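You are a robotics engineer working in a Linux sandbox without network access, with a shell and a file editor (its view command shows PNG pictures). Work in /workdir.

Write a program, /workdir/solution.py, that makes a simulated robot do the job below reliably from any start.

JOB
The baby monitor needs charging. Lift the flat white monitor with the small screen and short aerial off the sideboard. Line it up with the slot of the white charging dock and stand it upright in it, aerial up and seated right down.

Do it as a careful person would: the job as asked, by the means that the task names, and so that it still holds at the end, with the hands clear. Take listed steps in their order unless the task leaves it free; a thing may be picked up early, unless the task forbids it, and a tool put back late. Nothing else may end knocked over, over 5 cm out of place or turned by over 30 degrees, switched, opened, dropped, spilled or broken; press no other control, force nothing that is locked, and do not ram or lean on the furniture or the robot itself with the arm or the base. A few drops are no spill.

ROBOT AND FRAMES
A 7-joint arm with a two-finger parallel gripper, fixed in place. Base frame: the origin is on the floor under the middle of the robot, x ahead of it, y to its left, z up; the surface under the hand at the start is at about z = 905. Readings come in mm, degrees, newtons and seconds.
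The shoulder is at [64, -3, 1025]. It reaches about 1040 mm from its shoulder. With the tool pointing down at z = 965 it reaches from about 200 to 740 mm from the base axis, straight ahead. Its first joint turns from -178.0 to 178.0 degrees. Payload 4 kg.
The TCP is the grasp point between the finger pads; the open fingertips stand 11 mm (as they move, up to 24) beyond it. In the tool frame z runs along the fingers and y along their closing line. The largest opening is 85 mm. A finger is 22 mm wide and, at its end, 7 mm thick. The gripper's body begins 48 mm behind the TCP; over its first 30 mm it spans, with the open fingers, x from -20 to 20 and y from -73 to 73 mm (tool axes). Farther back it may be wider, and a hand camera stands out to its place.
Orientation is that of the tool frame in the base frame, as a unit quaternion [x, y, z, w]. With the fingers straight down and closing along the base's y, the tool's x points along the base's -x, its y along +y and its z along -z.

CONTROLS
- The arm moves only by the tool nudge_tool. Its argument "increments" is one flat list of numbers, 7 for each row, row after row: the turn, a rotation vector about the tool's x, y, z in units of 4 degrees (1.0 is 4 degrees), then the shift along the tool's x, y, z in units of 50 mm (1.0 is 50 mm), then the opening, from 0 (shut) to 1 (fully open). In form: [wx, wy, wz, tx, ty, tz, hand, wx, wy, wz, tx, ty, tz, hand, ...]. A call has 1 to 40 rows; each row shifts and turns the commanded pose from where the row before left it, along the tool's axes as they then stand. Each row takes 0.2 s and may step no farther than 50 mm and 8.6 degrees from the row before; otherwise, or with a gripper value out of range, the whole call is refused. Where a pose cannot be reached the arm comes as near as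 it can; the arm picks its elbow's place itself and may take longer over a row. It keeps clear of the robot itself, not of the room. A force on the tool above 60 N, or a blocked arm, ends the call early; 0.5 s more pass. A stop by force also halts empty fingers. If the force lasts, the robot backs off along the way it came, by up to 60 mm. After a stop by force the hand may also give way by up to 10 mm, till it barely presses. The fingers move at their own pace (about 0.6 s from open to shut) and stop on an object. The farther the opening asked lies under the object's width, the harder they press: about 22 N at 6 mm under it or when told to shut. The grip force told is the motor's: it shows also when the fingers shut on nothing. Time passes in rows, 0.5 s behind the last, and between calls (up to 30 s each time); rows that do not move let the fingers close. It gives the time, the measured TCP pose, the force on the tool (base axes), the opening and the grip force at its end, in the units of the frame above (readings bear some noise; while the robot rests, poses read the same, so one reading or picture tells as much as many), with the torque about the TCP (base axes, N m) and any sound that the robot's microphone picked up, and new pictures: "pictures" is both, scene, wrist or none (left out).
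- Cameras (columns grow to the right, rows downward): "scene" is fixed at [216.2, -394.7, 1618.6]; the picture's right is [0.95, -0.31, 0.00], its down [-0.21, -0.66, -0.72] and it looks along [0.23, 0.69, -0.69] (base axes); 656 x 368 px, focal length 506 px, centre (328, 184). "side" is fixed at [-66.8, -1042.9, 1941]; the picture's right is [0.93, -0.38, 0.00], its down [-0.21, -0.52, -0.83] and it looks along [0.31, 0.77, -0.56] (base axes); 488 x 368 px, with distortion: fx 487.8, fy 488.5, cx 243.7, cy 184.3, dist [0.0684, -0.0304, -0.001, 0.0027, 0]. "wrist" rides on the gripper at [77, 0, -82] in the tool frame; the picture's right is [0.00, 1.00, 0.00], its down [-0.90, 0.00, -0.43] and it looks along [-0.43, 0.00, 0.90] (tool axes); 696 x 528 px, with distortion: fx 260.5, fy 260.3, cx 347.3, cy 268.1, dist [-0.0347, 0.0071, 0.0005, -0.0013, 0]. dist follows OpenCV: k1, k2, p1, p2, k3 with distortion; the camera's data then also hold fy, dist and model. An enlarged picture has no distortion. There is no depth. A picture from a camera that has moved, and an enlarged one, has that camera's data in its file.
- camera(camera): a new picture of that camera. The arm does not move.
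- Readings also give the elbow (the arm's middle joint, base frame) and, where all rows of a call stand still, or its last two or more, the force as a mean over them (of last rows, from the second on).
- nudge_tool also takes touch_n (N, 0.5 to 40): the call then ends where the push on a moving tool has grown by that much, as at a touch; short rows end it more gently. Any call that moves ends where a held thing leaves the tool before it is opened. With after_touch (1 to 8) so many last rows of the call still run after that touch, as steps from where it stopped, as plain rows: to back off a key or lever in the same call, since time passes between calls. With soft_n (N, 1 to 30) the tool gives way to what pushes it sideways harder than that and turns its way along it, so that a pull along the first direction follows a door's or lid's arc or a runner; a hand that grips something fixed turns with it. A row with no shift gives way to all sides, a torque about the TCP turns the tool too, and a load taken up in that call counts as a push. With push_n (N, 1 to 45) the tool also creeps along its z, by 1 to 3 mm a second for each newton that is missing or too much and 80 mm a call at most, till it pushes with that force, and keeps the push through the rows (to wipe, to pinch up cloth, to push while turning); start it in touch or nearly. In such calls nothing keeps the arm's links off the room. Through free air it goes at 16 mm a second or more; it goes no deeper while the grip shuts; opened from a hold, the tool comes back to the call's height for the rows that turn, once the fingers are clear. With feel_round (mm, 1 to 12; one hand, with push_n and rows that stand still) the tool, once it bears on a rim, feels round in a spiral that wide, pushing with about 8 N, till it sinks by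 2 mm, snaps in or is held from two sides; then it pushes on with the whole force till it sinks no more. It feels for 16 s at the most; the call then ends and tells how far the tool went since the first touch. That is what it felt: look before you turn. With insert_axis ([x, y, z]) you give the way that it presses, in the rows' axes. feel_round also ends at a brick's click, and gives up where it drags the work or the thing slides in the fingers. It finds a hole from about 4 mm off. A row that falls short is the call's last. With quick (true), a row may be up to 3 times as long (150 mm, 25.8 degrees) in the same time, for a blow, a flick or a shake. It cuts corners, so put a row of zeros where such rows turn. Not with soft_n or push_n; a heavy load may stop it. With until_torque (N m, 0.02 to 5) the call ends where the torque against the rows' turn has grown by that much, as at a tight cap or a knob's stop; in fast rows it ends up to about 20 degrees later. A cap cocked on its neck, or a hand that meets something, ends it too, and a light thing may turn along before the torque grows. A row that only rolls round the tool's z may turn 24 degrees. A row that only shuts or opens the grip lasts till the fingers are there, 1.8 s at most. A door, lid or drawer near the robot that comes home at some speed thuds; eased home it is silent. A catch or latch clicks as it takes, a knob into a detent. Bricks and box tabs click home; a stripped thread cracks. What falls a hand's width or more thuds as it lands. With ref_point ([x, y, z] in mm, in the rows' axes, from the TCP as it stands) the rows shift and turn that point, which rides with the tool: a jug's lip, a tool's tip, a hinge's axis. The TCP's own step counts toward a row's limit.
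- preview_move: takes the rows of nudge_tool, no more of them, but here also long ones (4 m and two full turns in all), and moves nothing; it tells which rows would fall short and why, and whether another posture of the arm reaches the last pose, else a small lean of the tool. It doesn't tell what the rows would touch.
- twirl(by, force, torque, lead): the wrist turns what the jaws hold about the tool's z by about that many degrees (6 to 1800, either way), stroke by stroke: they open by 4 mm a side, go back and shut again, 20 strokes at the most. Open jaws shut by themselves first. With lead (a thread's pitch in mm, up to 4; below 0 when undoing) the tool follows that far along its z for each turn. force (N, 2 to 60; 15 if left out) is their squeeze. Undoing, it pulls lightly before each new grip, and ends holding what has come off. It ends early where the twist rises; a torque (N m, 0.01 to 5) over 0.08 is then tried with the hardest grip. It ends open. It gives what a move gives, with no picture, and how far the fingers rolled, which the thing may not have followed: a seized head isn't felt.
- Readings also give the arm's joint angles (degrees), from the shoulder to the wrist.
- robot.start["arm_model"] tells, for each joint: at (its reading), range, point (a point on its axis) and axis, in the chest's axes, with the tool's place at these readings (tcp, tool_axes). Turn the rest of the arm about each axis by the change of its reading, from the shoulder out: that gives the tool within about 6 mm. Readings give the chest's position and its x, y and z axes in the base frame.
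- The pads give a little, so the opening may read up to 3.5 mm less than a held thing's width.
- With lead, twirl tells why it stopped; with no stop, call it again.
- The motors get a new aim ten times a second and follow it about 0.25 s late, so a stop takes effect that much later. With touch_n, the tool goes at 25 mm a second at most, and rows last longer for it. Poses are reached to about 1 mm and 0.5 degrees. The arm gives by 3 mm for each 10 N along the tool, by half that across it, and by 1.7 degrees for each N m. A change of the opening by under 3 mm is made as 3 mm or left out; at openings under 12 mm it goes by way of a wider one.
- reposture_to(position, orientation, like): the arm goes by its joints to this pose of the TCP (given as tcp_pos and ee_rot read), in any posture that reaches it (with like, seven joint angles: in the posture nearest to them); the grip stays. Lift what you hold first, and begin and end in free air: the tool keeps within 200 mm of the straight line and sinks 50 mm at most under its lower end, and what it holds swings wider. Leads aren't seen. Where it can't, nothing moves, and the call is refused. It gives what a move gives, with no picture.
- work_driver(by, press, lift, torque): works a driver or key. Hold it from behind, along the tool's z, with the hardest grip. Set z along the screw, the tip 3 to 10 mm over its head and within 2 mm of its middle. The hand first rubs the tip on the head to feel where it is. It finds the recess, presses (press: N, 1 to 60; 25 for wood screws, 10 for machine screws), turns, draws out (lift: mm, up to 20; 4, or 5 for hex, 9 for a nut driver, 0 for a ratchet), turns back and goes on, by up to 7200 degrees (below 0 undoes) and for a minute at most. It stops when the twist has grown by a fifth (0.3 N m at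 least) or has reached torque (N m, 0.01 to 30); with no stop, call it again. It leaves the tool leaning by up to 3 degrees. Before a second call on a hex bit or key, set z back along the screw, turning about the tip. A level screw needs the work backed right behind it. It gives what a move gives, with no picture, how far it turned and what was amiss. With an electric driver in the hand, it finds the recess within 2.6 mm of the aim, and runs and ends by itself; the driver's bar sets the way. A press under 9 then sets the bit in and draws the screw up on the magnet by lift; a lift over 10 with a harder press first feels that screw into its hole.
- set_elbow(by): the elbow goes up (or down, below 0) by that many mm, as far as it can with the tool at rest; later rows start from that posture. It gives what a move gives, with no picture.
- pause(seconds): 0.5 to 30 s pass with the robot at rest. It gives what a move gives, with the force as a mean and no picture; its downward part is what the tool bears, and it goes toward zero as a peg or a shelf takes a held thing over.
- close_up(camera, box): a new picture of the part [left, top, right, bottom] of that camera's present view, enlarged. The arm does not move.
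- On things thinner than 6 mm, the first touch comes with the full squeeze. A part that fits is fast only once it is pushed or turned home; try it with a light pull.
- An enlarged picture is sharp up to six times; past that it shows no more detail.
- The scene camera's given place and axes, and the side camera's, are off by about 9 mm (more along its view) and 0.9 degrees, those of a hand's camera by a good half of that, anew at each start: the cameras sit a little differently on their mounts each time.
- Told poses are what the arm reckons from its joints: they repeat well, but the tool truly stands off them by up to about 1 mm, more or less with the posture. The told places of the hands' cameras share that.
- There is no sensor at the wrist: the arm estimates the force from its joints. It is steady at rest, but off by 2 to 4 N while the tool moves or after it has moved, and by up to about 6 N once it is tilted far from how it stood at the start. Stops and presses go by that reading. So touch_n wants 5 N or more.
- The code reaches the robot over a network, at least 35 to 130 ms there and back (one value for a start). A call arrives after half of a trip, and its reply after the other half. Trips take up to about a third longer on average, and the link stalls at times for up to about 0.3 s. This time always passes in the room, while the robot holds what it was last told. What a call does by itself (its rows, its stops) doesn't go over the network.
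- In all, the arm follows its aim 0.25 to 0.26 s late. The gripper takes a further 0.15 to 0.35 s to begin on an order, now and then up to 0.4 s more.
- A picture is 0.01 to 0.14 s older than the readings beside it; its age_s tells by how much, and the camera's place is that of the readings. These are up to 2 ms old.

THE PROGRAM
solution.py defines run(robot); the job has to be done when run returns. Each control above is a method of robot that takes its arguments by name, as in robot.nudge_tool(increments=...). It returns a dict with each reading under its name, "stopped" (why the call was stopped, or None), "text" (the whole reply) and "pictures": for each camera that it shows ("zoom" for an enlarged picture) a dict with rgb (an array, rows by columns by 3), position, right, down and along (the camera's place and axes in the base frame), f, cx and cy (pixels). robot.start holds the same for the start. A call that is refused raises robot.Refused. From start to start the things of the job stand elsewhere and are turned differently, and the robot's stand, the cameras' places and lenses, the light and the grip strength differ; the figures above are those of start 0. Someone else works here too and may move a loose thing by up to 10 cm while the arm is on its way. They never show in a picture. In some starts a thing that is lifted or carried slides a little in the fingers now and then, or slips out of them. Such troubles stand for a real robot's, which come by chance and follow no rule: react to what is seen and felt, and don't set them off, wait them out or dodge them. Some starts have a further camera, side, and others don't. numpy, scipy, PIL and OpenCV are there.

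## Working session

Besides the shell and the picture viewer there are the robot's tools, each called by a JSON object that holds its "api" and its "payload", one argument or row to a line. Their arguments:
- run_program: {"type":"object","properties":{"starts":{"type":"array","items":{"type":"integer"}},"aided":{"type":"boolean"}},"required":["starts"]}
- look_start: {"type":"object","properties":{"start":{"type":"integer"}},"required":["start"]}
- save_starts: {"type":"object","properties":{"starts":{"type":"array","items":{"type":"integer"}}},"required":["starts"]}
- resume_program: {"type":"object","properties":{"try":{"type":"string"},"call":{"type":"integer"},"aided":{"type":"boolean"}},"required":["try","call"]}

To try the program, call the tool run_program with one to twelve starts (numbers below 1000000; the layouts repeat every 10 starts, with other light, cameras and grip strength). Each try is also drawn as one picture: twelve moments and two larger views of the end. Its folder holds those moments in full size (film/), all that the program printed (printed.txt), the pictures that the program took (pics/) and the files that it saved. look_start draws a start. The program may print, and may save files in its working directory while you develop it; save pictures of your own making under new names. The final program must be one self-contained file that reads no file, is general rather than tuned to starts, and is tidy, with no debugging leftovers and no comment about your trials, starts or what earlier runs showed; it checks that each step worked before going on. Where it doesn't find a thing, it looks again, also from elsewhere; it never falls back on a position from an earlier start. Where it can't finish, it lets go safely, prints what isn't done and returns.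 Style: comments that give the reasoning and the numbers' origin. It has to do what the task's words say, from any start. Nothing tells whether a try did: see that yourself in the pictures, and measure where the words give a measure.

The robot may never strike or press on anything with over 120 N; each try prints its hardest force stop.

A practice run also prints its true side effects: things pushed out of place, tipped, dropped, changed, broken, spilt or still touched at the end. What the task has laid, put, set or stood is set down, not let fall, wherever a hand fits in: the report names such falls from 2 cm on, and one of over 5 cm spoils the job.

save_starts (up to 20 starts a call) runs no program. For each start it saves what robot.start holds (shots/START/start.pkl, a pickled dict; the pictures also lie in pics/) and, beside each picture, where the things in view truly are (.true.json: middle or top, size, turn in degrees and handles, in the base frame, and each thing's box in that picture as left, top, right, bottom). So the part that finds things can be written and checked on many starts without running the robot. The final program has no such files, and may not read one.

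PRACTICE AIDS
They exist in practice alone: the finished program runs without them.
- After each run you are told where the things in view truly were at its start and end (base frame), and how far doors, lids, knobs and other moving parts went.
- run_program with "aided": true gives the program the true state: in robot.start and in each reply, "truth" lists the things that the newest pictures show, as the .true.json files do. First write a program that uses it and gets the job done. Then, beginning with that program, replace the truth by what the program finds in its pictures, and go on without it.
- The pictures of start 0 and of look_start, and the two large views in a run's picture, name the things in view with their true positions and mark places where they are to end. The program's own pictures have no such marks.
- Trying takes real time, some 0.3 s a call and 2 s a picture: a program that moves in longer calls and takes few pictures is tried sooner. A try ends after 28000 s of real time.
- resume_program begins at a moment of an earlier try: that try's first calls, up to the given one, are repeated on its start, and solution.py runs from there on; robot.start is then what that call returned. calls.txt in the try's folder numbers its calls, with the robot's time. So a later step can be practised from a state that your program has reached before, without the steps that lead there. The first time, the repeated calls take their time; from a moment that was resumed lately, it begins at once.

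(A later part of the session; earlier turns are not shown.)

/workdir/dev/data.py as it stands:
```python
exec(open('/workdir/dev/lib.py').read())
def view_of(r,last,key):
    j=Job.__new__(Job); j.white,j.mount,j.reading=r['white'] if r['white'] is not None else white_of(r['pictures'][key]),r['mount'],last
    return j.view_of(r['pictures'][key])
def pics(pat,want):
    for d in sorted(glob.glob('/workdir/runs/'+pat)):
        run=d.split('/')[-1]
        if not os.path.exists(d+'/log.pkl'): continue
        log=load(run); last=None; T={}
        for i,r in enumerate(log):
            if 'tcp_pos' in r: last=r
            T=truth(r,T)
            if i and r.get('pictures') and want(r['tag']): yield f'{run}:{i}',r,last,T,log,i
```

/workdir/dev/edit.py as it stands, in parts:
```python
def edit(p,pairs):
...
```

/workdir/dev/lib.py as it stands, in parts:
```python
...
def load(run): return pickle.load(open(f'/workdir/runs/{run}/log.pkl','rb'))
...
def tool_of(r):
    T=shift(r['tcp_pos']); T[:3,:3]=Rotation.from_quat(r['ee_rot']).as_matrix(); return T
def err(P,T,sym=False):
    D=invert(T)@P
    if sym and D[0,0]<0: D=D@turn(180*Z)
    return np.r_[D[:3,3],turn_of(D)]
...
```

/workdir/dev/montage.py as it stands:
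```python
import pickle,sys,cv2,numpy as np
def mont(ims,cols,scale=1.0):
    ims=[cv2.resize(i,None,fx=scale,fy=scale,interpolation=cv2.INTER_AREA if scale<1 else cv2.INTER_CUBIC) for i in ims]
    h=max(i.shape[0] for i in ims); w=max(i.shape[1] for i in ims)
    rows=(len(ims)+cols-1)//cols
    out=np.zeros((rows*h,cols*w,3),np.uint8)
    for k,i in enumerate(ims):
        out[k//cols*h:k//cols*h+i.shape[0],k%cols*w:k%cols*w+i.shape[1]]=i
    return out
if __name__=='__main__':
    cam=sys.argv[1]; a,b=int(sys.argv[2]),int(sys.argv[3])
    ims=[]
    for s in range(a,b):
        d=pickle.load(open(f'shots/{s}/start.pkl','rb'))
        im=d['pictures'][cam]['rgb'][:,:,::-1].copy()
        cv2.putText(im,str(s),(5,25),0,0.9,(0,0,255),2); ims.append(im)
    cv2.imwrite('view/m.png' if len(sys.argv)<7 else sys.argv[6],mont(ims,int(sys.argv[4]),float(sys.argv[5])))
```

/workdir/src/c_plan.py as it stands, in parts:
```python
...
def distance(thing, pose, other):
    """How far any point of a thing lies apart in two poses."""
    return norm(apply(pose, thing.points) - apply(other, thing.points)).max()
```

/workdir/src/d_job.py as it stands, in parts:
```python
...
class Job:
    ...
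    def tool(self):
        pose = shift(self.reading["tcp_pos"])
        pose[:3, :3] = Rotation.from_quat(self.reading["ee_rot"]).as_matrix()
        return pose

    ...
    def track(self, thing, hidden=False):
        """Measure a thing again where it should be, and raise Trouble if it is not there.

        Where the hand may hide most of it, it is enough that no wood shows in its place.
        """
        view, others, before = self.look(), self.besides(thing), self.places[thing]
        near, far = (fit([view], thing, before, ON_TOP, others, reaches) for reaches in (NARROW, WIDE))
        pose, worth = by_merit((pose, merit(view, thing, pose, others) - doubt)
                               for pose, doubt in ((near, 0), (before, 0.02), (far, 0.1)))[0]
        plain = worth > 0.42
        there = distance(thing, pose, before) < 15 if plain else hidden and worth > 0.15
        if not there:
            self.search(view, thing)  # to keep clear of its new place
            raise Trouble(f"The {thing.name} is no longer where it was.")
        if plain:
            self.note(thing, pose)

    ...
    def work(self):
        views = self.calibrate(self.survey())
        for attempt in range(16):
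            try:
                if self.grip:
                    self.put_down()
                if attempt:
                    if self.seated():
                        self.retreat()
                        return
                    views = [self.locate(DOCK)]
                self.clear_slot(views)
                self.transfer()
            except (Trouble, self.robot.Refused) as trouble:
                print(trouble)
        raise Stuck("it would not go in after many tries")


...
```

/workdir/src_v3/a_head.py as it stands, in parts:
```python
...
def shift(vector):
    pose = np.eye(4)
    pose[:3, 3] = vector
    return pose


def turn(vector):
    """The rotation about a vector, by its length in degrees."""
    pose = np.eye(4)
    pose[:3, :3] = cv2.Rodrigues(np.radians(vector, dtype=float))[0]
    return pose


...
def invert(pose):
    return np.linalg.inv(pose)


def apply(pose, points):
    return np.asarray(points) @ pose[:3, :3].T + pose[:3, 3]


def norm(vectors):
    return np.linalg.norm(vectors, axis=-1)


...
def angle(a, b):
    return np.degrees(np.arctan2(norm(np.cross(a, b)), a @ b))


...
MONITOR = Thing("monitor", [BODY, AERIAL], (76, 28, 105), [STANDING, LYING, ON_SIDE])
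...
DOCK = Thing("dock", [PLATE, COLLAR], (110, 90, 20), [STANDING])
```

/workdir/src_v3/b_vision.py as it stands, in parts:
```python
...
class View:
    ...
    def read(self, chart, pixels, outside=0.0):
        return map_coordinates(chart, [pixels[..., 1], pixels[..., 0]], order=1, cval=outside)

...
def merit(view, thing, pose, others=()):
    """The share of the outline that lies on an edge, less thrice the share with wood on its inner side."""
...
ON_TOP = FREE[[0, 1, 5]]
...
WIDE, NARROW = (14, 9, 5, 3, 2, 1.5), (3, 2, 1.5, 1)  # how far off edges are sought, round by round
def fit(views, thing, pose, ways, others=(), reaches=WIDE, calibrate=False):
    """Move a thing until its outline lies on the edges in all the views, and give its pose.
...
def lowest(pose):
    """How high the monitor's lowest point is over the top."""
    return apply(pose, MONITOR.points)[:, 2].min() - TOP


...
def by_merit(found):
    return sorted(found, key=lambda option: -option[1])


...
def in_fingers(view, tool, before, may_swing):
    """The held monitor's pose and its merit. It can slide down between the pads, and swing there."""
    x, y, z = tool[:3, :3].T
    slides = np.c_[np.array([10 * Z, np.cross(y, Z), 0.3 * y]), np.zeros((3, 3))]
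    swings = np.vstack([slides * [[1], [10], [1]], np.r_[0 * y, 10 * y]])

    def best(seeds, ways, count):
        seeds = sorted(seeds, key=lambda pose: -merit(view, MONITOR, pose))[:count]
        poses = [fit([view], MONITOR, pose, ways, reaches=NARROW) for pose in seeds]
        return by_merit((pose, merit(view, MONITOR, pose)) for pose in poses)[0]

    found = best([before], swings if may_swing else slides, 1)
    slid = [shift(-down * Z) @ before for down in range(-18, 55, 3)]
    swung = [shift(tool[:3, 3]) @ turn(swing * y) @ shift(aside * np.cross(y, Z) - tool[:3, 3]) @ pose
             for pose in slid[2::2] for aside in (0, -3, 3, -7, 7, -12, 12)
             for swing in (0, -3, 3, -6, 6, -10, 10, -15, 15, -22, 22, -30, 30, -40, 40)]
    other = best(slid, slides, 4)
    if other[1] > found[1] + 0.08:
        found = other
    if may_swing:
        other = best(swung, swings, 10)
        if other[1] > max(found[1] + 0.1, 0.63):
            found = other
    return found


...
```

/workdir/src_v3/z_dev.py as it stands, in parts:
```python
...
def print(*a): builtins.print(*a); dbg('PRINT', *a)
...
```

View /tmp/m104.png

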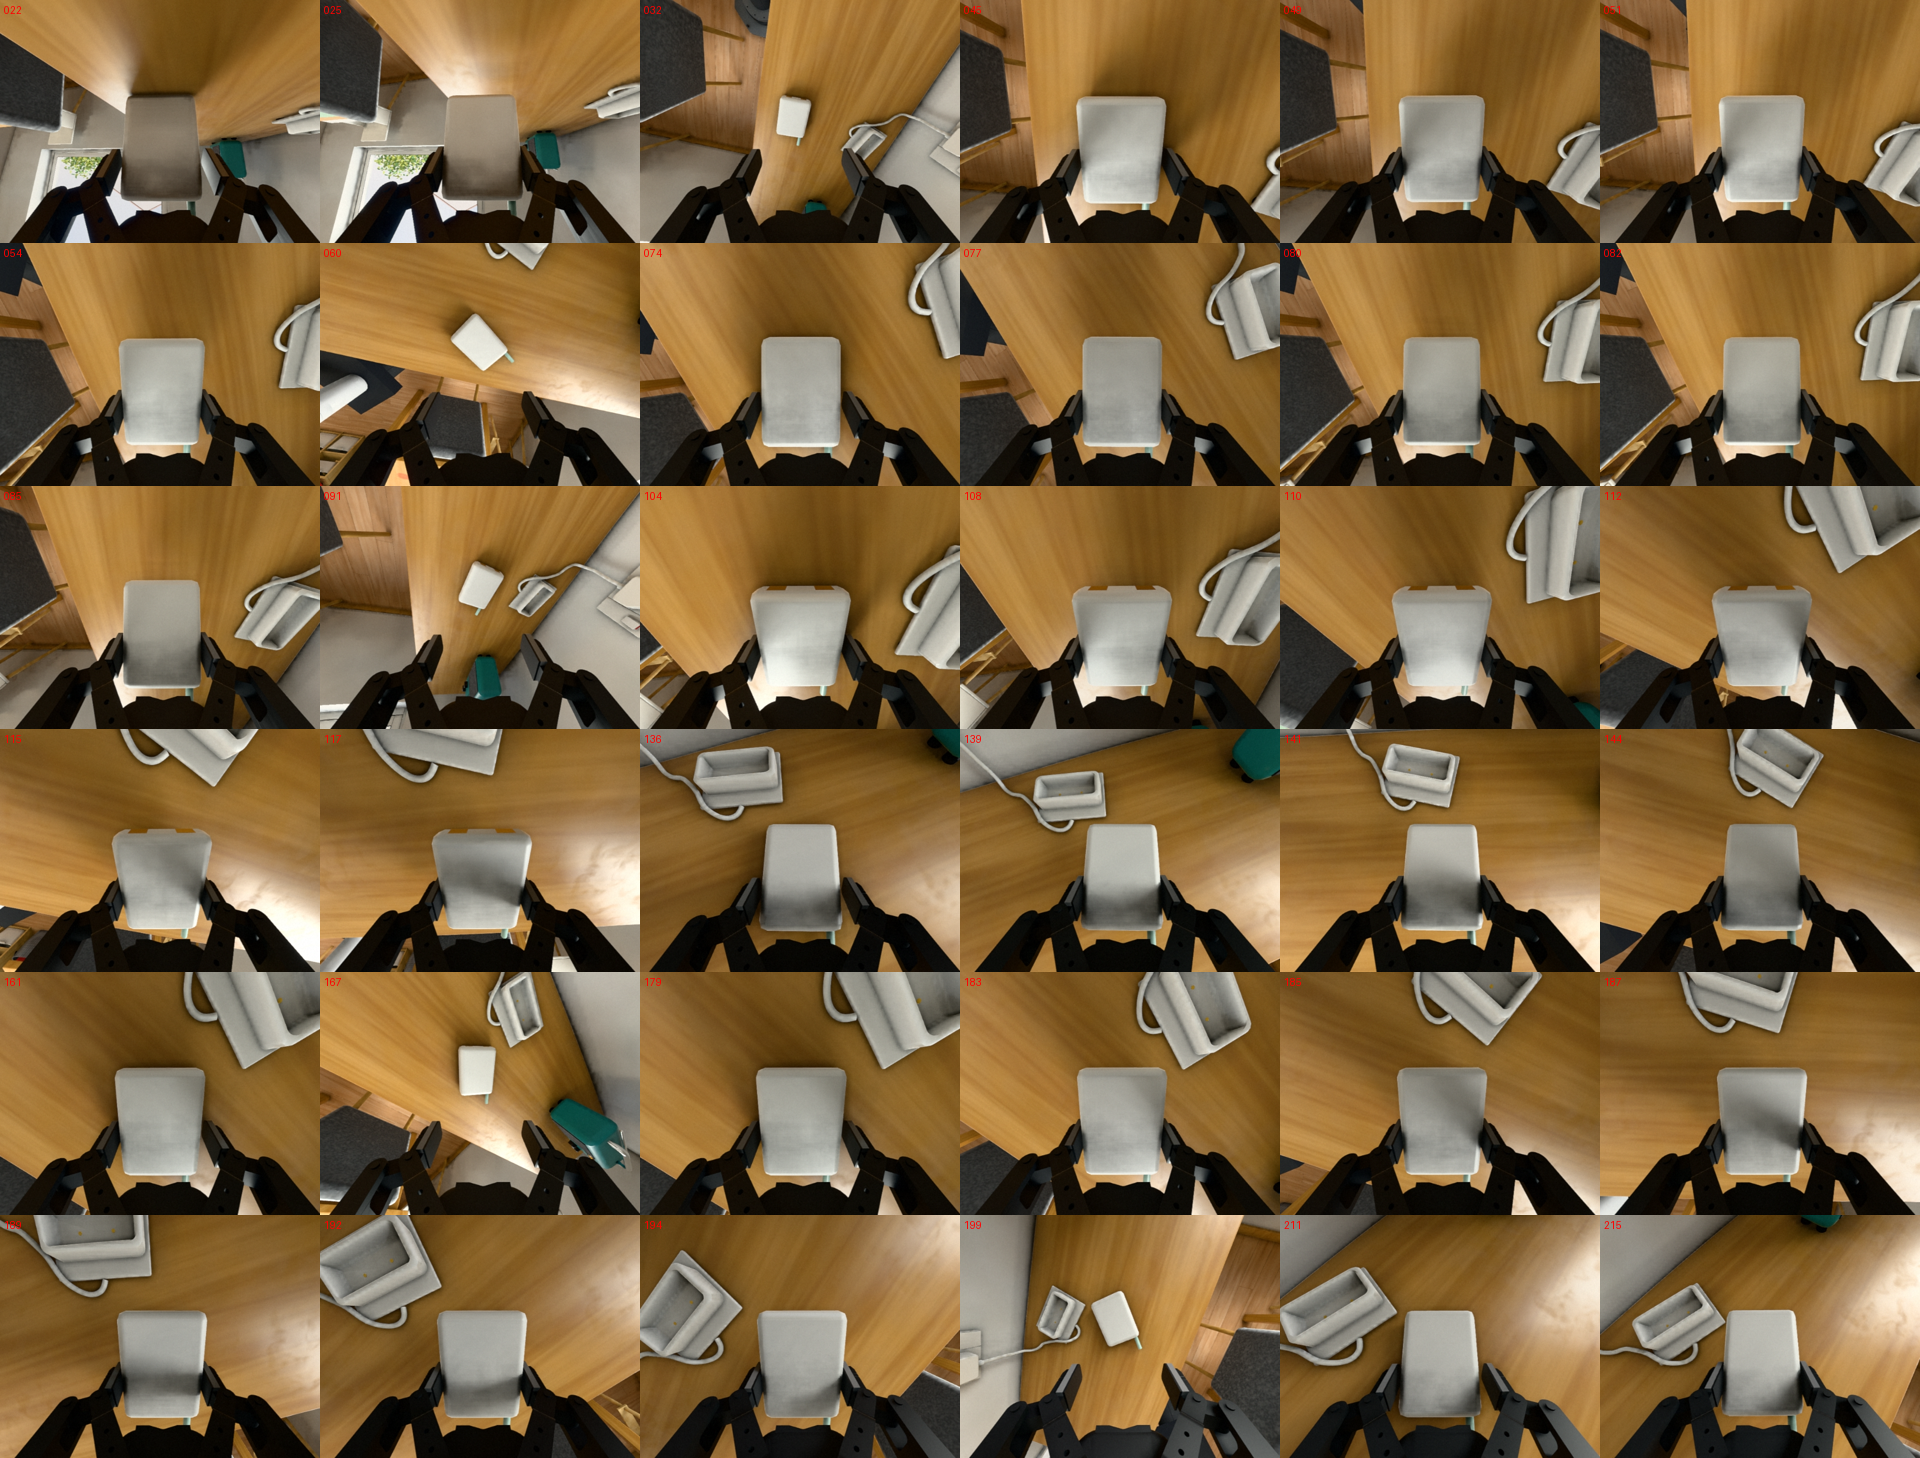

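```bash
cd /workdir && cat dev/t_hold.py; cat dev/show.py | head -50; ls runs | sed 's/_start.*//' | uniq -c | tr '\n' ' '; nproc
```

```text
exec(open('/workdir/dev/data.py').read())
from multiprocessing import Pool
cv2.setNumThreads(1)
groups={}
for name,r,last,T,log,i in pics(sys.argv[1],lambda t:t.endswith('check_hold')):
    j=max(k for k in range(i) if log[k]['tag']=='pick/set_fingers')
    groups.setdefault((name.split(':')[0],j),[invert(log[j]['places']['monitor'])@tool_of(log[j])]).append((name,r,last,T))
groups=list(groups.values())
def one(k):
    g=groups[k][0]; out=[]
    for name,r,last,T in groups[k][1:]:
        t=T['mt']; tool=tool_of(last); before=tool@invert(g); v=view_of(r,last,'wrist')
        gap=norm((apply(before,MONITOR.middle)-r['places']['baby monitor dock' if 0 else 'dock'][:3,3])[:2])
        P,w=in_fingers(v,tool,before,gap>120); g=invert(P)@tool
        c=apply(P,[0,0,67.5]); e=tool[:3,:3].T@(c-t['centre'])
        out.append((norm(e),w,distance(MONITOR,P,before),f"{name:16s} err {e} tilt {angle(P[:3,2],Z):5.1f}/{t['tilt']:2.0f} foot {lowest(P):5.1f}/{t['foot_top_z'][0]-905:3.0f} merit {w:.2f} moved {distance(MONITOR,P,before):5.1f} gap {gap:.0f}"))
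    return out
with Pool(2) as p: rows=sum(p.map(one,range(len(groups)),1),[])
a=np.array([r[:3] for r in rows])
print(len(a),np.percentile(a[:,0],[50,90,95,99]),np.percentile(a[:,1],[1,5,10,25,50,75]))
for r in rows:
    if r[0]>4 or r[1]<.55 or (r[2]>5 and r[1]<.7): print(r[3])
# usage: out cols scale run:idx ...  draws believed places (before the call) on the picture
exec(open('/workdir/dev/lib.py').read())
ims=[]
for a in sys.argv[4:]:
    run,i=a.split(':'); log=load(run); r=log[int(i)]
    pic=r['pictures'].get('wrist') or r['pictures']['zoom']
    v=View(pic,r['white'] if r['white'] is not None else white_of(pic),r['mount'])
    items=[(th,r['places'][th.name]) for th in (MONITOR,DOCK) if th.name in r['places']]
    try: ims.append(draw(pic,v,items,f"{run} {i} {r['tag'][-22:]}"))
    except Exception as e: print(e); ims.append(draw(pic,v,[],f"{run} {i} {r['tag'][-22:]}"))
cv2.imwrite(sys.argv[1],mont(ims,int(sys.argv[2]),float(sys.argv[3])))
      1 002       3 003      10 004       1 005       1 006       1 007       1 008       1 009       1 010       1 011       1 012       9 013      10 014       1 015       6 016       6 017       6 018       6 019      10 020      10 021       1 022 2
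```

```bash
cd /workdir && cat dev/data.py dev/lib.py | head -80; time python3 dev/t_hold.py '02[02]' 2>&1 | tail -30; python3 dev/show.py /tmp/s.png 3 0.9 022_start104:21 022_start104:23 022_start104:24 022_start104:43 022_start104:44 022_start104:63
```

```text
exec(open('/workdir/dev/lib.py').read())
def view_of(r,last,key):
    j=Job.__new__(Job); j.white,j.mount,j.reading=r['white'] if r['white'] is not None else white_of(r['pictures'][key]),r['mount'],last
    return j.view_of(r['pictures'][key])
def pics(pat,want):
    for d in sorted(glob.glob('/workdir/runs/'+pat)):
        run=d.split('/')[-1]
        if not os.path.exists(d+'/log.pkl'): continue
        log=load(run); last=None; T={}
        for i,r in enumerate(log):
            if 'tcp_pos' in r: last=r
            T=truth(r,T)
            if i and r.get('pictures') and want(r['tag']): yield f'{run}:{i}',r,last,T,log,i
import pickle,glob,sys,os,time,cv2,numpy as np
np.set_printoptions(precision=2,suppress=True,linewidth=190)
sys.path.insert(0,'/workdir/dev')
from montage import mont
for _f in sorted(glob.glob('/workdir/src/[a-e]_*.py')): exec(compile(open(_f).read(),_f,'exec'))
def load(run): return pickle.load(open(f'/workdir/runs/{run}/log.pkl','rb'))
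def truth(r,T=None):
    T=dict(T or {})
    for t in r.get('truth',[]) if isinstance(r,dict) else r:
        if t['name']=='baby monitor':
            T['m']=shift([*t['centre'][:2],t['centre'][2]-67.5])@turn(t['yaw']*Z); T['mt']=t
        if t['name']=='baby monitor dock': T['d']=on_top(*(t.get('centre') or t['top'])[:2],t['yaw'])
    return T
def tool_of(r):
    T=shift(r['tcp_pos']); T[:3,:3]=Rotation.from_quat(r['ee_rot']).as_matrix(); return T
def err(P,T,sym=False):
    D=invert(T)@P
    if sym and D[0,0]<0: D=D@turn(180*Z)
    return np.r_[D[:3,3],turn_of(D)]
def draw(pic,view,items,txt=''):
    im=pic['rgb'][:,:,::-1].copy()
    for k,(th,P) in enumerate(items):
        for part in th.parts:
            cv2.polylines(im,[np.round(Outline(view,part,P).corners*16).astype(np.int32)],True,[(0,0,255),(255,0,0),(0,160,0),(255,0,255)][k%4],1,cv2.LINE_AA,4)
    cv2.putText(im,txt,(5,20),0,.6,(0,0,255),2)
    return im
Traceback (most recent call last):
  File "/workdir/dev/t_hold.py", line 20, in <module>
    print(len(a),np.percentile(a[:,0],[50,90,95,99]),np.percentile(a[:,1],[1,5,10,25,50,75]))
                               ~^^^^^
IndexError: too many indices for array: array is 1-dimensional, but 2 were indexed
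real	0m0.358s
user	0m0.493s
sys	0m0.027s
Traceback (most recent call last):
  File "/workdir/dev/show.py", line 6, in <module>
    pic=r['pictures'].get('wrist') or r['pictures']['zoom']
                                      ~~~~~~~~~~~~~^^^^^^^^
KeyError: 'zoom'
```

View /tmp/s.png

```text
The path /tmp/s.png does not exist. Please provide a valid path.
```

```bash
cd /workdir && time python3 dev/t_hold.py '02[02]*' 2>&1 | tail -30; python3 dev/show.py /tmp/s.png 3 0.9 022_start104:21 022_start104:23 022_start104:43 022_start104:37 022_start104:40 022_start104:63
```

```text
161 [1.84 3.09 3.75 4.95] [0.5  0.55 0.59 0.65 0.72 0.78]
020_start61:48   err [-0.95 -0.83  1.5 ] tilt   0.3/ 0 foot  49.8/ 51 merit 0.52 moved   0.4 gap 87
020_start61:83   err [-0.24 -0.55  1.37] tilt   0.2/ 1 foot  50.1/ 51 merit 0.53 moved   0.5 gap 0
020_start63:68   err [2.53 1.03 1.59] tilt   0.4/ 0 foot  42.1/ 44 merit 0.68 moved   8.0 gap 44
020_start64:78   err [ 3.34 -0.7  -0.43] tilt   0.2/ 2 foot  48.9/ 50 merit 0.52 moved   0.5 gap 44
020_start65:85   err [-0.05 -0.29 -0.15] tilt   0.2/ 1 foot  43.6/ 43 merit 0.55 moved   6.7 gap 1
020_start67:74   err [4.2  1.15 2.34] tilt   2.6/ 0 foot  29.8/ 35 merit 0.66 moved   5.8 gap 161
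020_start67:76   err [3.71 2.14 2.51] tilt   1.8/ 0 foot  33.2/ 37 merit 0.65 moved   1.6 gap 130
020_start67:78   err [3.75 1.91 2.39] tilt   0.9/ 1 foot  48.8/ 52 merit 0.67 moved   0.3 gap 87
020_start67:80   err [3.72 2.21 2.66] tilt   0.6/ 2 foot  50.7/ 53 merit 0.60 moved   0.3 gap 44
020_start67:82   err [3.31 2.19 2.35] tilt   0.6/ 2 foot  49.1/ 52 merit 0.58 moved   0.7 gap 1
020_start68:41   err [-1.63  0.38  2.04] tilt  91.2/91 foot  30.8/ 32 merit 0.50 moved   3.0 gap 470
020_start68:43   err [-1.75  0.46  2.16] tilt  89.9/89 foot  34.0/ 35 merit 0.50 moved   0.4 gap 376
020_start68:45   err [-1.41  1.32  3.98] tilt  91.7/89 foot  32.7/ 36 merit 0.50 moved   3.7 gap 281
020_start68:47   err [-0.66  1.34  3.62] tilt  89.9/88 foot  34.3/ 35 merit 0.51 moved   0.4 gap 186
020_start68:49   err [-0.62  0.34  4.27] tilt  90.4/88 foot  34.7/ 36 merit 0.51 moved   0.7 gap 155
020_start68:83   err [-0.57  0.98  0.99] tilt  32.0/32 foot  28.4/ 26 merit 0.67 moved   9.9 gap 125
022_start104:23  err [3.46 1.35 0.49] tilt   8.0/ 2 foot  29.1/ 32 merit 0.67 moved  12.9 gap 236
real	1m0.069s
user	1m56.842s
sys	0m0.775s
```

View /tmp/s.png

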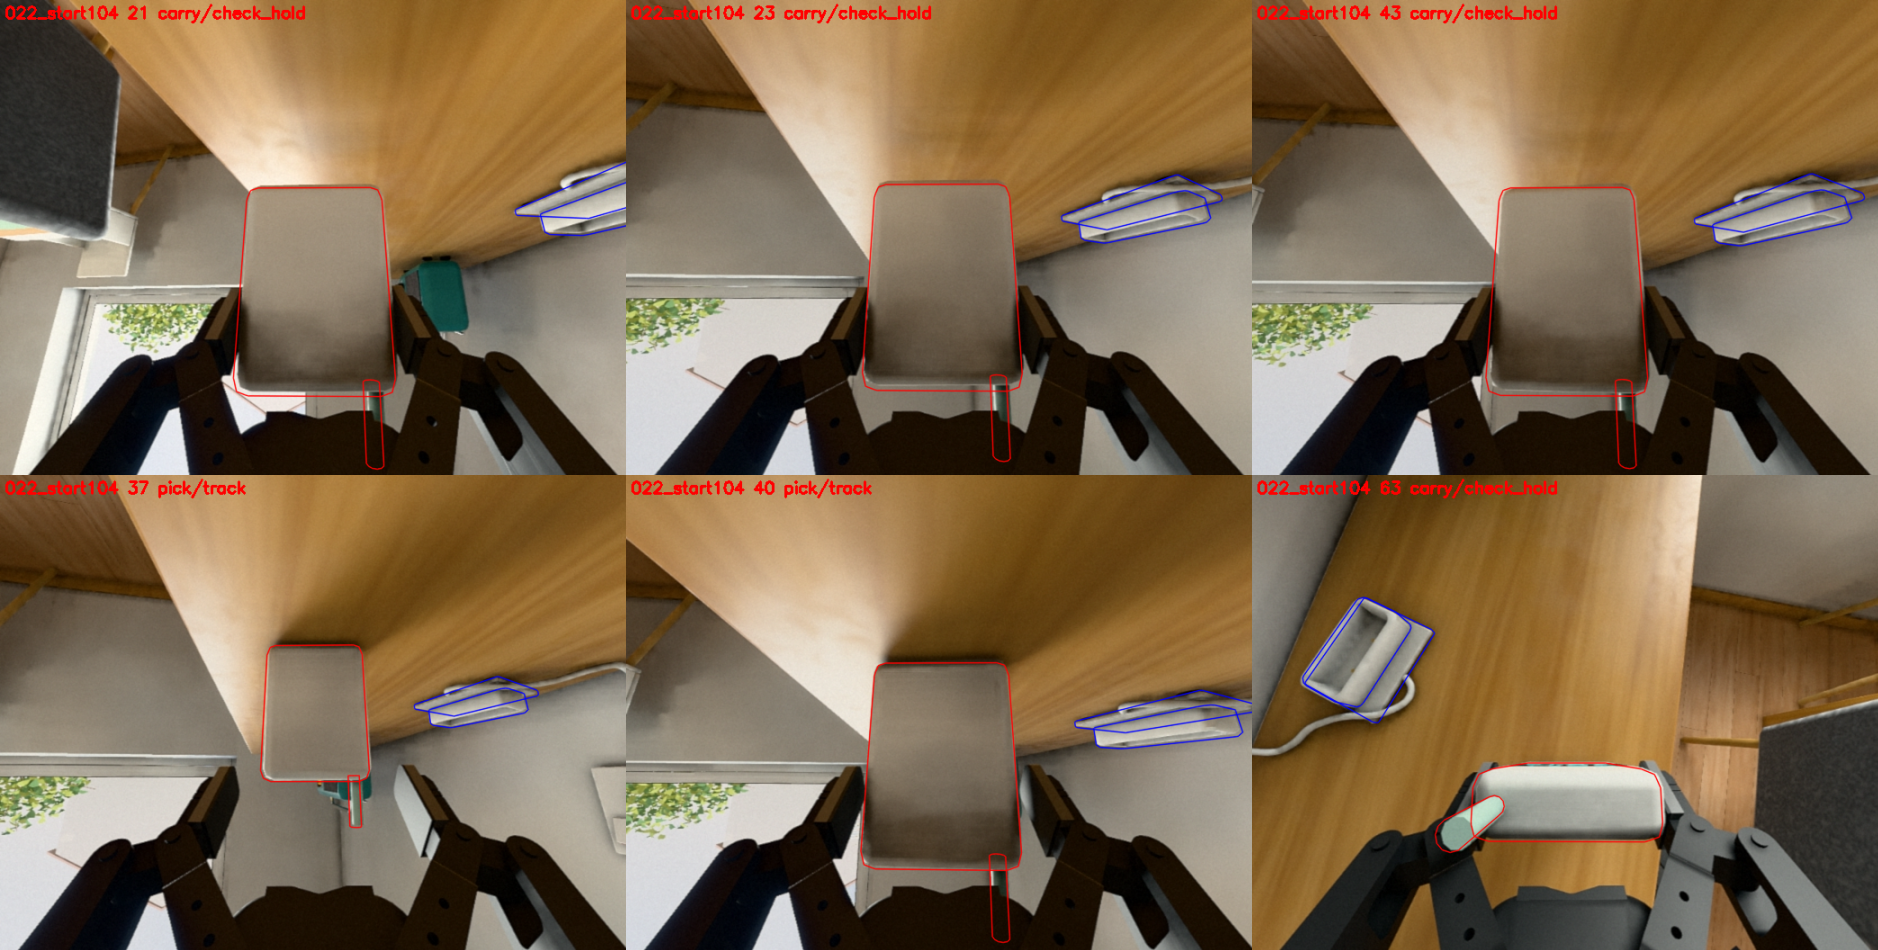

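```bash
cd /workdir && cat > dev/t_track.py <<'EOF'
exec(open('/workdir/dev/data.py').read())
from multiprocessing import Pool
cv2.setNumThreads(1)
items=[]
for name,r,last,T,log,i in pics(sys.argv[1],lambda t:t.endswith('pick/track')):
    if 'mt' not in T or T['mt']['tilt']>2 or 'monitor' not in r['places'] or not any(t['name']=='baby monitor' for t in r.get('truth',[])): continue
    first=not log[i-2]['tag'].startswith('pick')
    if first: items.append([])
    if items: items[-1].append((name,r,last,dict(T)))
SC=[1,.1,.05,.03,.015]
def one(k):
    out=[]
    for sc in SC:
        before=items[k][0][1]['places']['monitor']; row=[]
        e0=err(before,items[k][0][3]['m'],True)
        if before[2,2]<.99 or norm(e0[:2])>8: return []
        for name,r,last,T in items[k][:2]:
            v=view_of(r,last,'wrist'); others=[(DOCK,r['places']['dock'])]
            near=fit([v],MONITOR,before,ON_TOP*sc,others,NARROW); far=fit([v],MONITOR,before,ON_TOP,others,WIDE)
            pose,w=by_merit((p,merit(v,MONITOR,p,others)-d) for p,d in ((near,0),(before,.02),(far,.1)))[0]
            if w>.42: before=pose
        e=err(before,T['m'],True); out.append([norm(e[:2]),abs(e[5]),w])
    return [(name,[[norm(e0[:2]),abs(e0[5]),0]]+out)]
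with Pool(2) as p: rows=sum(p.map(one,range(len(items)),1),[])
a=np.array([r[1] for r in rows]); print(len(a))
for k,sc in enumerate(['before']+SC): print(sc,'xy',np.percentile(a[:,k,0],[50,90,97,100]),'yaw',np.percentile(a[:,k,1],[50,90,97,100]),'merit',np.percentile(a[:,k,2],[0,5,50]))
EOF
time python3 dev/t_track.py '0[12]*'
```

```text
118
before xy [1.01 2.25 3.18 4.43] yaw [0.58 2.   2.54 3.49] merit [0. 0. 0.]
1 xy [1.22 2.58 3.22 4.25] yaw [0.48 1.89 3.7  5.02] merit [0.59 0.65 0.96]
0.1 xy [1.21 2.4  3.09 3.79] yaw [0.46 1.12 2.17 4.93] merit [0.56 0.65 0.96]
0.05 xy [1.14 2.26 2.76 3.48] yaw [0.47 1.05 1.78 4.38] merit [0.57 0.65 0.96]
0.03 xy [1.05 2.14 2.88 3.36] yaw [0.46 1.15 1.78 4.63] merit [0.57 0.65 0.95]
0.015 xy [0.91 2.02 3.23 4.43] yaw [0.41 1.44 3.55 7.03] merit [0.57 0.65 0.94]
real	0m26.247s
user	0m43.869s
sys	0m3.081s
```

```bash
cd /workdir && cat > dev/t_hold2.py <<'EOF'
exec(open('/workdir/dev/data.py').read())
from multiprocessing import Pool
cv2.setNumThreads(1)
groups={}
for name,r,last,T,log,i in pics(sys.argv[1],lambda t:t.endswith('check_hold')):
    if 'mt' not in T or not any(t['name']=='baby monitor' for t in r.get('truth',[])): continue
    j=max(k for k in range(i) if log[k]['tag']=='pick/set_fingers')
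    groups.setdefault((name.split(':')[0],j),[invert(log[j]['places']['monitor'])@tool_of(log[j])]).append((name,r,last,T))
groups=list(groups.values())
def variant(view, tool, before, may_swing, sw, cache):
    y = tool[:3, 1]
    slides = np.c_[np.array([10 * Z, np.cross(y, Z), 0.3 * y]), np.zeros((3, 3))]
    swings = np.vstack([slides * [[1], [10], [1]], np.r_[0 * y, 10 * y]])
    def best(seeds, ways, count):
        seeds = sorted(seeds, key=lambda pose: -merit(view, MONITOR, pose))[:count]
        poses = [fit([view], MONITOR, pose, ways, reaches=NARROW) for pose in seeds]
        return by_merit((pose, merit(view, MONITOR, pose)) for pose in poses)[0]
    local = np.vstack([slides, np.r_[0 * y, sw * y]]) if sw<10 else swings
    found = best([before], local if may_swing else slides, 1)
    slid = [shift(-down * Z) @ before for down in range(-18, 55, 3)]
    swung = [shift(tool[:3, 3]) @ turn(swing * y) @ shift(aside * np.cross(y, Z) - tool[:3, 3]) @ pose
             for pose in slid[2::2] for aside in (0, -3, 3, -7, 7, -12, 12)
             for swing in (0, -3, 3, -6, 6, -10, 10, -15, 15, -22, 22, -30, 30, -40, 40)]
    other = best(slid, slides, 4)
    if other[1] > found[1] + 0.08: found = other
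    if may_swing and found[1]<.9:
        if 's' not in cache: cache['s']=best(swung, swings, 10)
        other = cache['s']
        if other[1] > max(found[1] + 0.1, 0.63): found = other
    return found
SW=[10,1,.5,.25]
def one(k):
    G=[groups[k][0]]*len(SW); out=[]
    for name,r,last,T in groups[k][1:]:
        t=T['mt']; tool=tool_of(last); v=view_of(r,last,'wrist'); row=[]; cache={}
        for n,sw in enumerate(SW):
            before=tool@invert(G[n])
            gap=norm((apply(before,MONITOR.middle)-r['places']['dock'][:3,3])[:2])
            P,w=variant(v,tool,before,gap>115,sw,cache); G[n]=invert(P)@tool
            c=apply(P,[0,0,67.5])
            row.append([norm(c-t['centre']),abs(angle(P[:3,2],Z)-t['tilt']),abs(lowest(P)-t['foot_top_z'][0]+905),w,distance(MONITOR,P,before),t['tilt']])
        out.append((name,row))
    return out
with Pool(2) as p: rows=sum(p.map(one,range(len(groups)),1),[])
pickle.dump(rows,open('/tmp/h2.pkl','wb'))
a=np.array([r[1] for r in rows]); ok=(a[:,0,5]<10)|(a[:,0,5]>1000); print(len(a),ok.sum())
for k,sw in enumerate(SW): print(sw,'centre',np.percentile(a[ok,k,0],[50,90,97,99]),'tilt',np.percentile(a[:,k,1],[50,90,97,99]),'foot',np.percentile(a[:,k,2],[50,90,97,99]),'moved>5',(a[:,k,4]>5).sum())
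EOF
time python3 dev/t_hold2.py '0[12][0234679]*'
```

```text
594 465
10 centre [1.44 2.53 3.51 6.73] tilt [0.43 1.86 3.26 7.99] foot [0.88 2.71 4.45 9.15] moved>5 57
1 centre [1.42 2.45 3.37 5.97] tilt [0.41 1.7  3.13 8.14] foot [0.87 2.62 4.17 9.26] moved>5 45
0.5 centre [1.44 2.43 3.33 5.96] tilt [0.39 1.54 4.02 7.98] foot [0.85 2.59 4.05 9.06] moved>5 43
0.25 centre [1.44 2.49 3.58 7.59] tilt [0.35 1.76 4.46 7.92] foot [0.86 2.56 4.27 9.04] moved>5 43
real	5m1.258s
user	9m52.956s
sys	0m2.061s
```

```bash
cd /workdir && python3 - <<'EOF'
import pickle,numpy as np
np.set_printoptions(precision=1,suppress=True,linewidth=200)
rows=pickle.load(open('/tmp/h2.pkl','rb'))
for n,r in rows:
    r=np.array(r)
    if n.startswith('022') and r[:,4].max()>4 or r[:3,1].max()>4 or r[:3,2].max()>5: print(f'{n:18s}','true tilt',r[0,5],'| tilterr',r[:,1],'foot',r[:,2],'merit',r[:,3]*100,'moved',r[:,4])
EOF
```

```text
013_start0:65      true tilt 2.0 | tilterr [0.8 0.8 0.8 0.8] foot [7.5 7.5 7.5 7.5] merit [45.3 45.3 45.3 45.3] moved [2.8 2.8 2.8 2.8]
013_start9:40      true tilt 0.0 | tilterr [3.1 3.4 4.1 4.5] foot [1.2 1.3 1.3 1.3] merit [72.2 70.7 69.7 68.2] moved [28.1 28.  27.7 27.5]
016_start31:87     true tilt 91.0 | tilterr [0.6 0.6 0.6 0.6] foot [8.3 8.3 8.3 8.3] merit [76.6 76.6 76.6 76.6] moved [27.7 27.7 27.7 27.7]
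017_start41:57     true tilt 12.0 | tilterr [8.1 8.1 8.1 8.1] foot [5.1 5.1 5.1 5.1] merit [30.2 30.2 30.2 30.2] moved [1.2 1.2 1.2 1.2]
017_start43:65     true tilt 28.0 | tilterr [23.1 27.9 27.9 28. ] foot [28.4 19.3 19.3 19.2] merit [25.5 31.2 31.9 29.2] moved [12.9 15.1 15.1 15.2]
017_start43:67     true tilt 58.0 | tilterr [32.6 27.6 27.6 27.7] foot [50.1 20.6 20.7 20.5] merit [34.5 22.9 22.9 23.6] moved [21.7  0.8  0.8  0.9]
017_start43:69     true tilt 61.0 | tilterr [32.7 27.7 27.7 27.8] foot [49.  19.8 19.7 19.6] merit [31.9 22.2 21.5 20.8] moved [0.6 1.  1.1 1.1]
017_start43:71     true tilt 65.0 | tilterr [32.5 27.4 27.5 27.5] foot [46.9 19.3 19.4 19.2] merit [33.3 22.2 20.8 19.4] moved [0.8 0.6 0.7 0.7]
019_start46:47     true tilt 90.0 | tilterr [4.1 4.1 4.1 0. ] foot [5.9 5.9 5.9 0.3] merit [89.6 89.6 89.6 80.4] moved [7.4 7.4 7.4 0.9]
019_start46:49     true tilt 90.0 | tilterr [4.6 4.5 4.4 0. ] foot [6.  6.  5.8 0.1] merit [85.8 86.8 87.7 80.4] moved [1.  0.9 0.7 0.5]
019_start46:51     true tilt 82.0 | tilterr [0.  2.3 4.  0.1] foot [0.2 2.4 4.6 0.3] merit [93.5 85.8 84.9 93.5] moved [6.8 3.2 0.6 0.8]
019_start52:90     true tilt 88.0 | tilterr [4.5 4.5 4.5 4.5] foot [1.6 1.6 1.6 1.6] merit [66.4 66.4 66.4 66.4] moved [60.6 60.3 58.9 59. ]
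019_start52:129    true tilt 23.0 | tilterr [0.7 8.6 0.4 0.2] foot [1.5 9.6 2.4 2.3] merit [60.4 68.3 59.4 59.4] moved [ 4.  16.1  1.4  1.3]
019_start52:131    true tilt 12.0 | tilterr [7.9 8.1 7.9 7.9] foot [9.  9.1 9.  9. ] merit [71.9 69.1 71.9 71.9] moved [18.3  0.6 16.2 16.6]
019_start52:133    true tilt 12.0 | tilterr [7.7 7.8 7.7 7.7] foot [9.6 9.6 9.6 9.6] merit [71.9 71.9 71.9 71.9] moved [0.5 0.5 0.5 0.5]
019_start52:135    true tilt 10.0 | tilterr [8.3 8.2 8.1 8. ] foot [9.1 9.1 9.  9. ] merit [79.1 79.1 79.1 79.1] moved [0.8 0.6 0.5 0.5]
019_start52:137    true tilt 8.0 | tilterr [7.9 7.9 7.9 7.8] foot [8.6 8.6 8.6 8.6] merit [75.5 75.5 75.5 75.5] moved [0.4 0.3 0.2 0.2]
019_start52:139    true tilt 8.0 | tilterr [7.9 8.  7.9 7.9] foot [8.1 8.1 8.1 8. ] merit [77.  76.3 77.  76.3] moved [0.4 0.4 0.4 0.4]
019_start52:141    true tilt 8.0 | tilterr [7.9 8.  7.9 7.9] foot [8.7 8.7 8.7 8.6] merit [75.5 75.5 75.5 74.8] moved [0.4 0.4 0.4 0.4]
019_start52:143    true tilt 8.0 | tilterr [8.  8.  8.  7.9] foot [9.2 9.2 9.2 9.2] merit [69.1 69.1 69.1 69.8] moved [0.2 0.2 0.2 0.2]
020_start67:74     true tilt 0.0 | tilterr [2.6 0.9 0.3 0. ] foot [5.2 4.1 3.8 3.5] merit [66.4 67.1 68.3 69.3] moved [5.8 4.3 3.9 3.5]
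020_start68:83     true tilt 32.0 | tilterr [0.  3.1 4.7 5.7] foot [2.4 3.2 3.8 4.1] merit [67.2 67.4 64.7 63. ] moved [9.9 7.9 6.8 6.4]
020_start68:85     true tilt 32.0 | tilterr [0.3 2.5 4.1 5.5] foot [2.2 2.7 3.3 3.8] merit [67.8 70.9 69.9 66.5] moved [0.6 1.1 1.1 0.4]
022_start104:23    true tilt 2.0 | tilterr [6.  0.1 0.5 0.6] foot [2.9 1.5 1.3 1.3] merit [67.1 63.4 65.1 64.5] moved [12.9  3.5  3.1  3. ]
022_start104:67    true tilt 0.0 | tilterr [0.1 0.1 0.1 0.1] foot [0.7 0.7 0.7 0.7] merit [85.2 85.2 85.2 85.2] moved [36.6 36.6 36.6 36.6]
```

```bash
cd /workdir && cat > /tmp/ed.py <<'EOF'
exec(open('dev/edit.py').read())
edit('b_vision.py', [
('''    x, y, z = tool[:3, :3].T
    slides''','''    y = tool[:3, 1]
    slides'''),
('''    found = best([before], swings if may_swing else slides, 1)
''','''    # Seen face on, a swing hardly changes the outline, so the first fit is slow to believe in one.
    found = best([before], np.vstack([slides, may_swing * swings[3] / 15]), 1)
'''),
])
edit('d_job.py', [
('''        near, far = (fit([view], thing, before, ON_TOP, others, reaches) for reaches in (NARROW, WIDE))
''','''        near = fit([view], thing, before, ON_TOP / 20, others, NARROW)  # trusts the enlarged picture
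        far = fit([view], thing, before, ON_TOP, others, WIDE)
'''),
('''        for attempt in range(16):
''','''        for attempt in range(30):  # each fall can cost three more grips
'''),
])
EOF
python3 /tmp/ed.py; ./build.sh
```

```text
1303 solution.py
```

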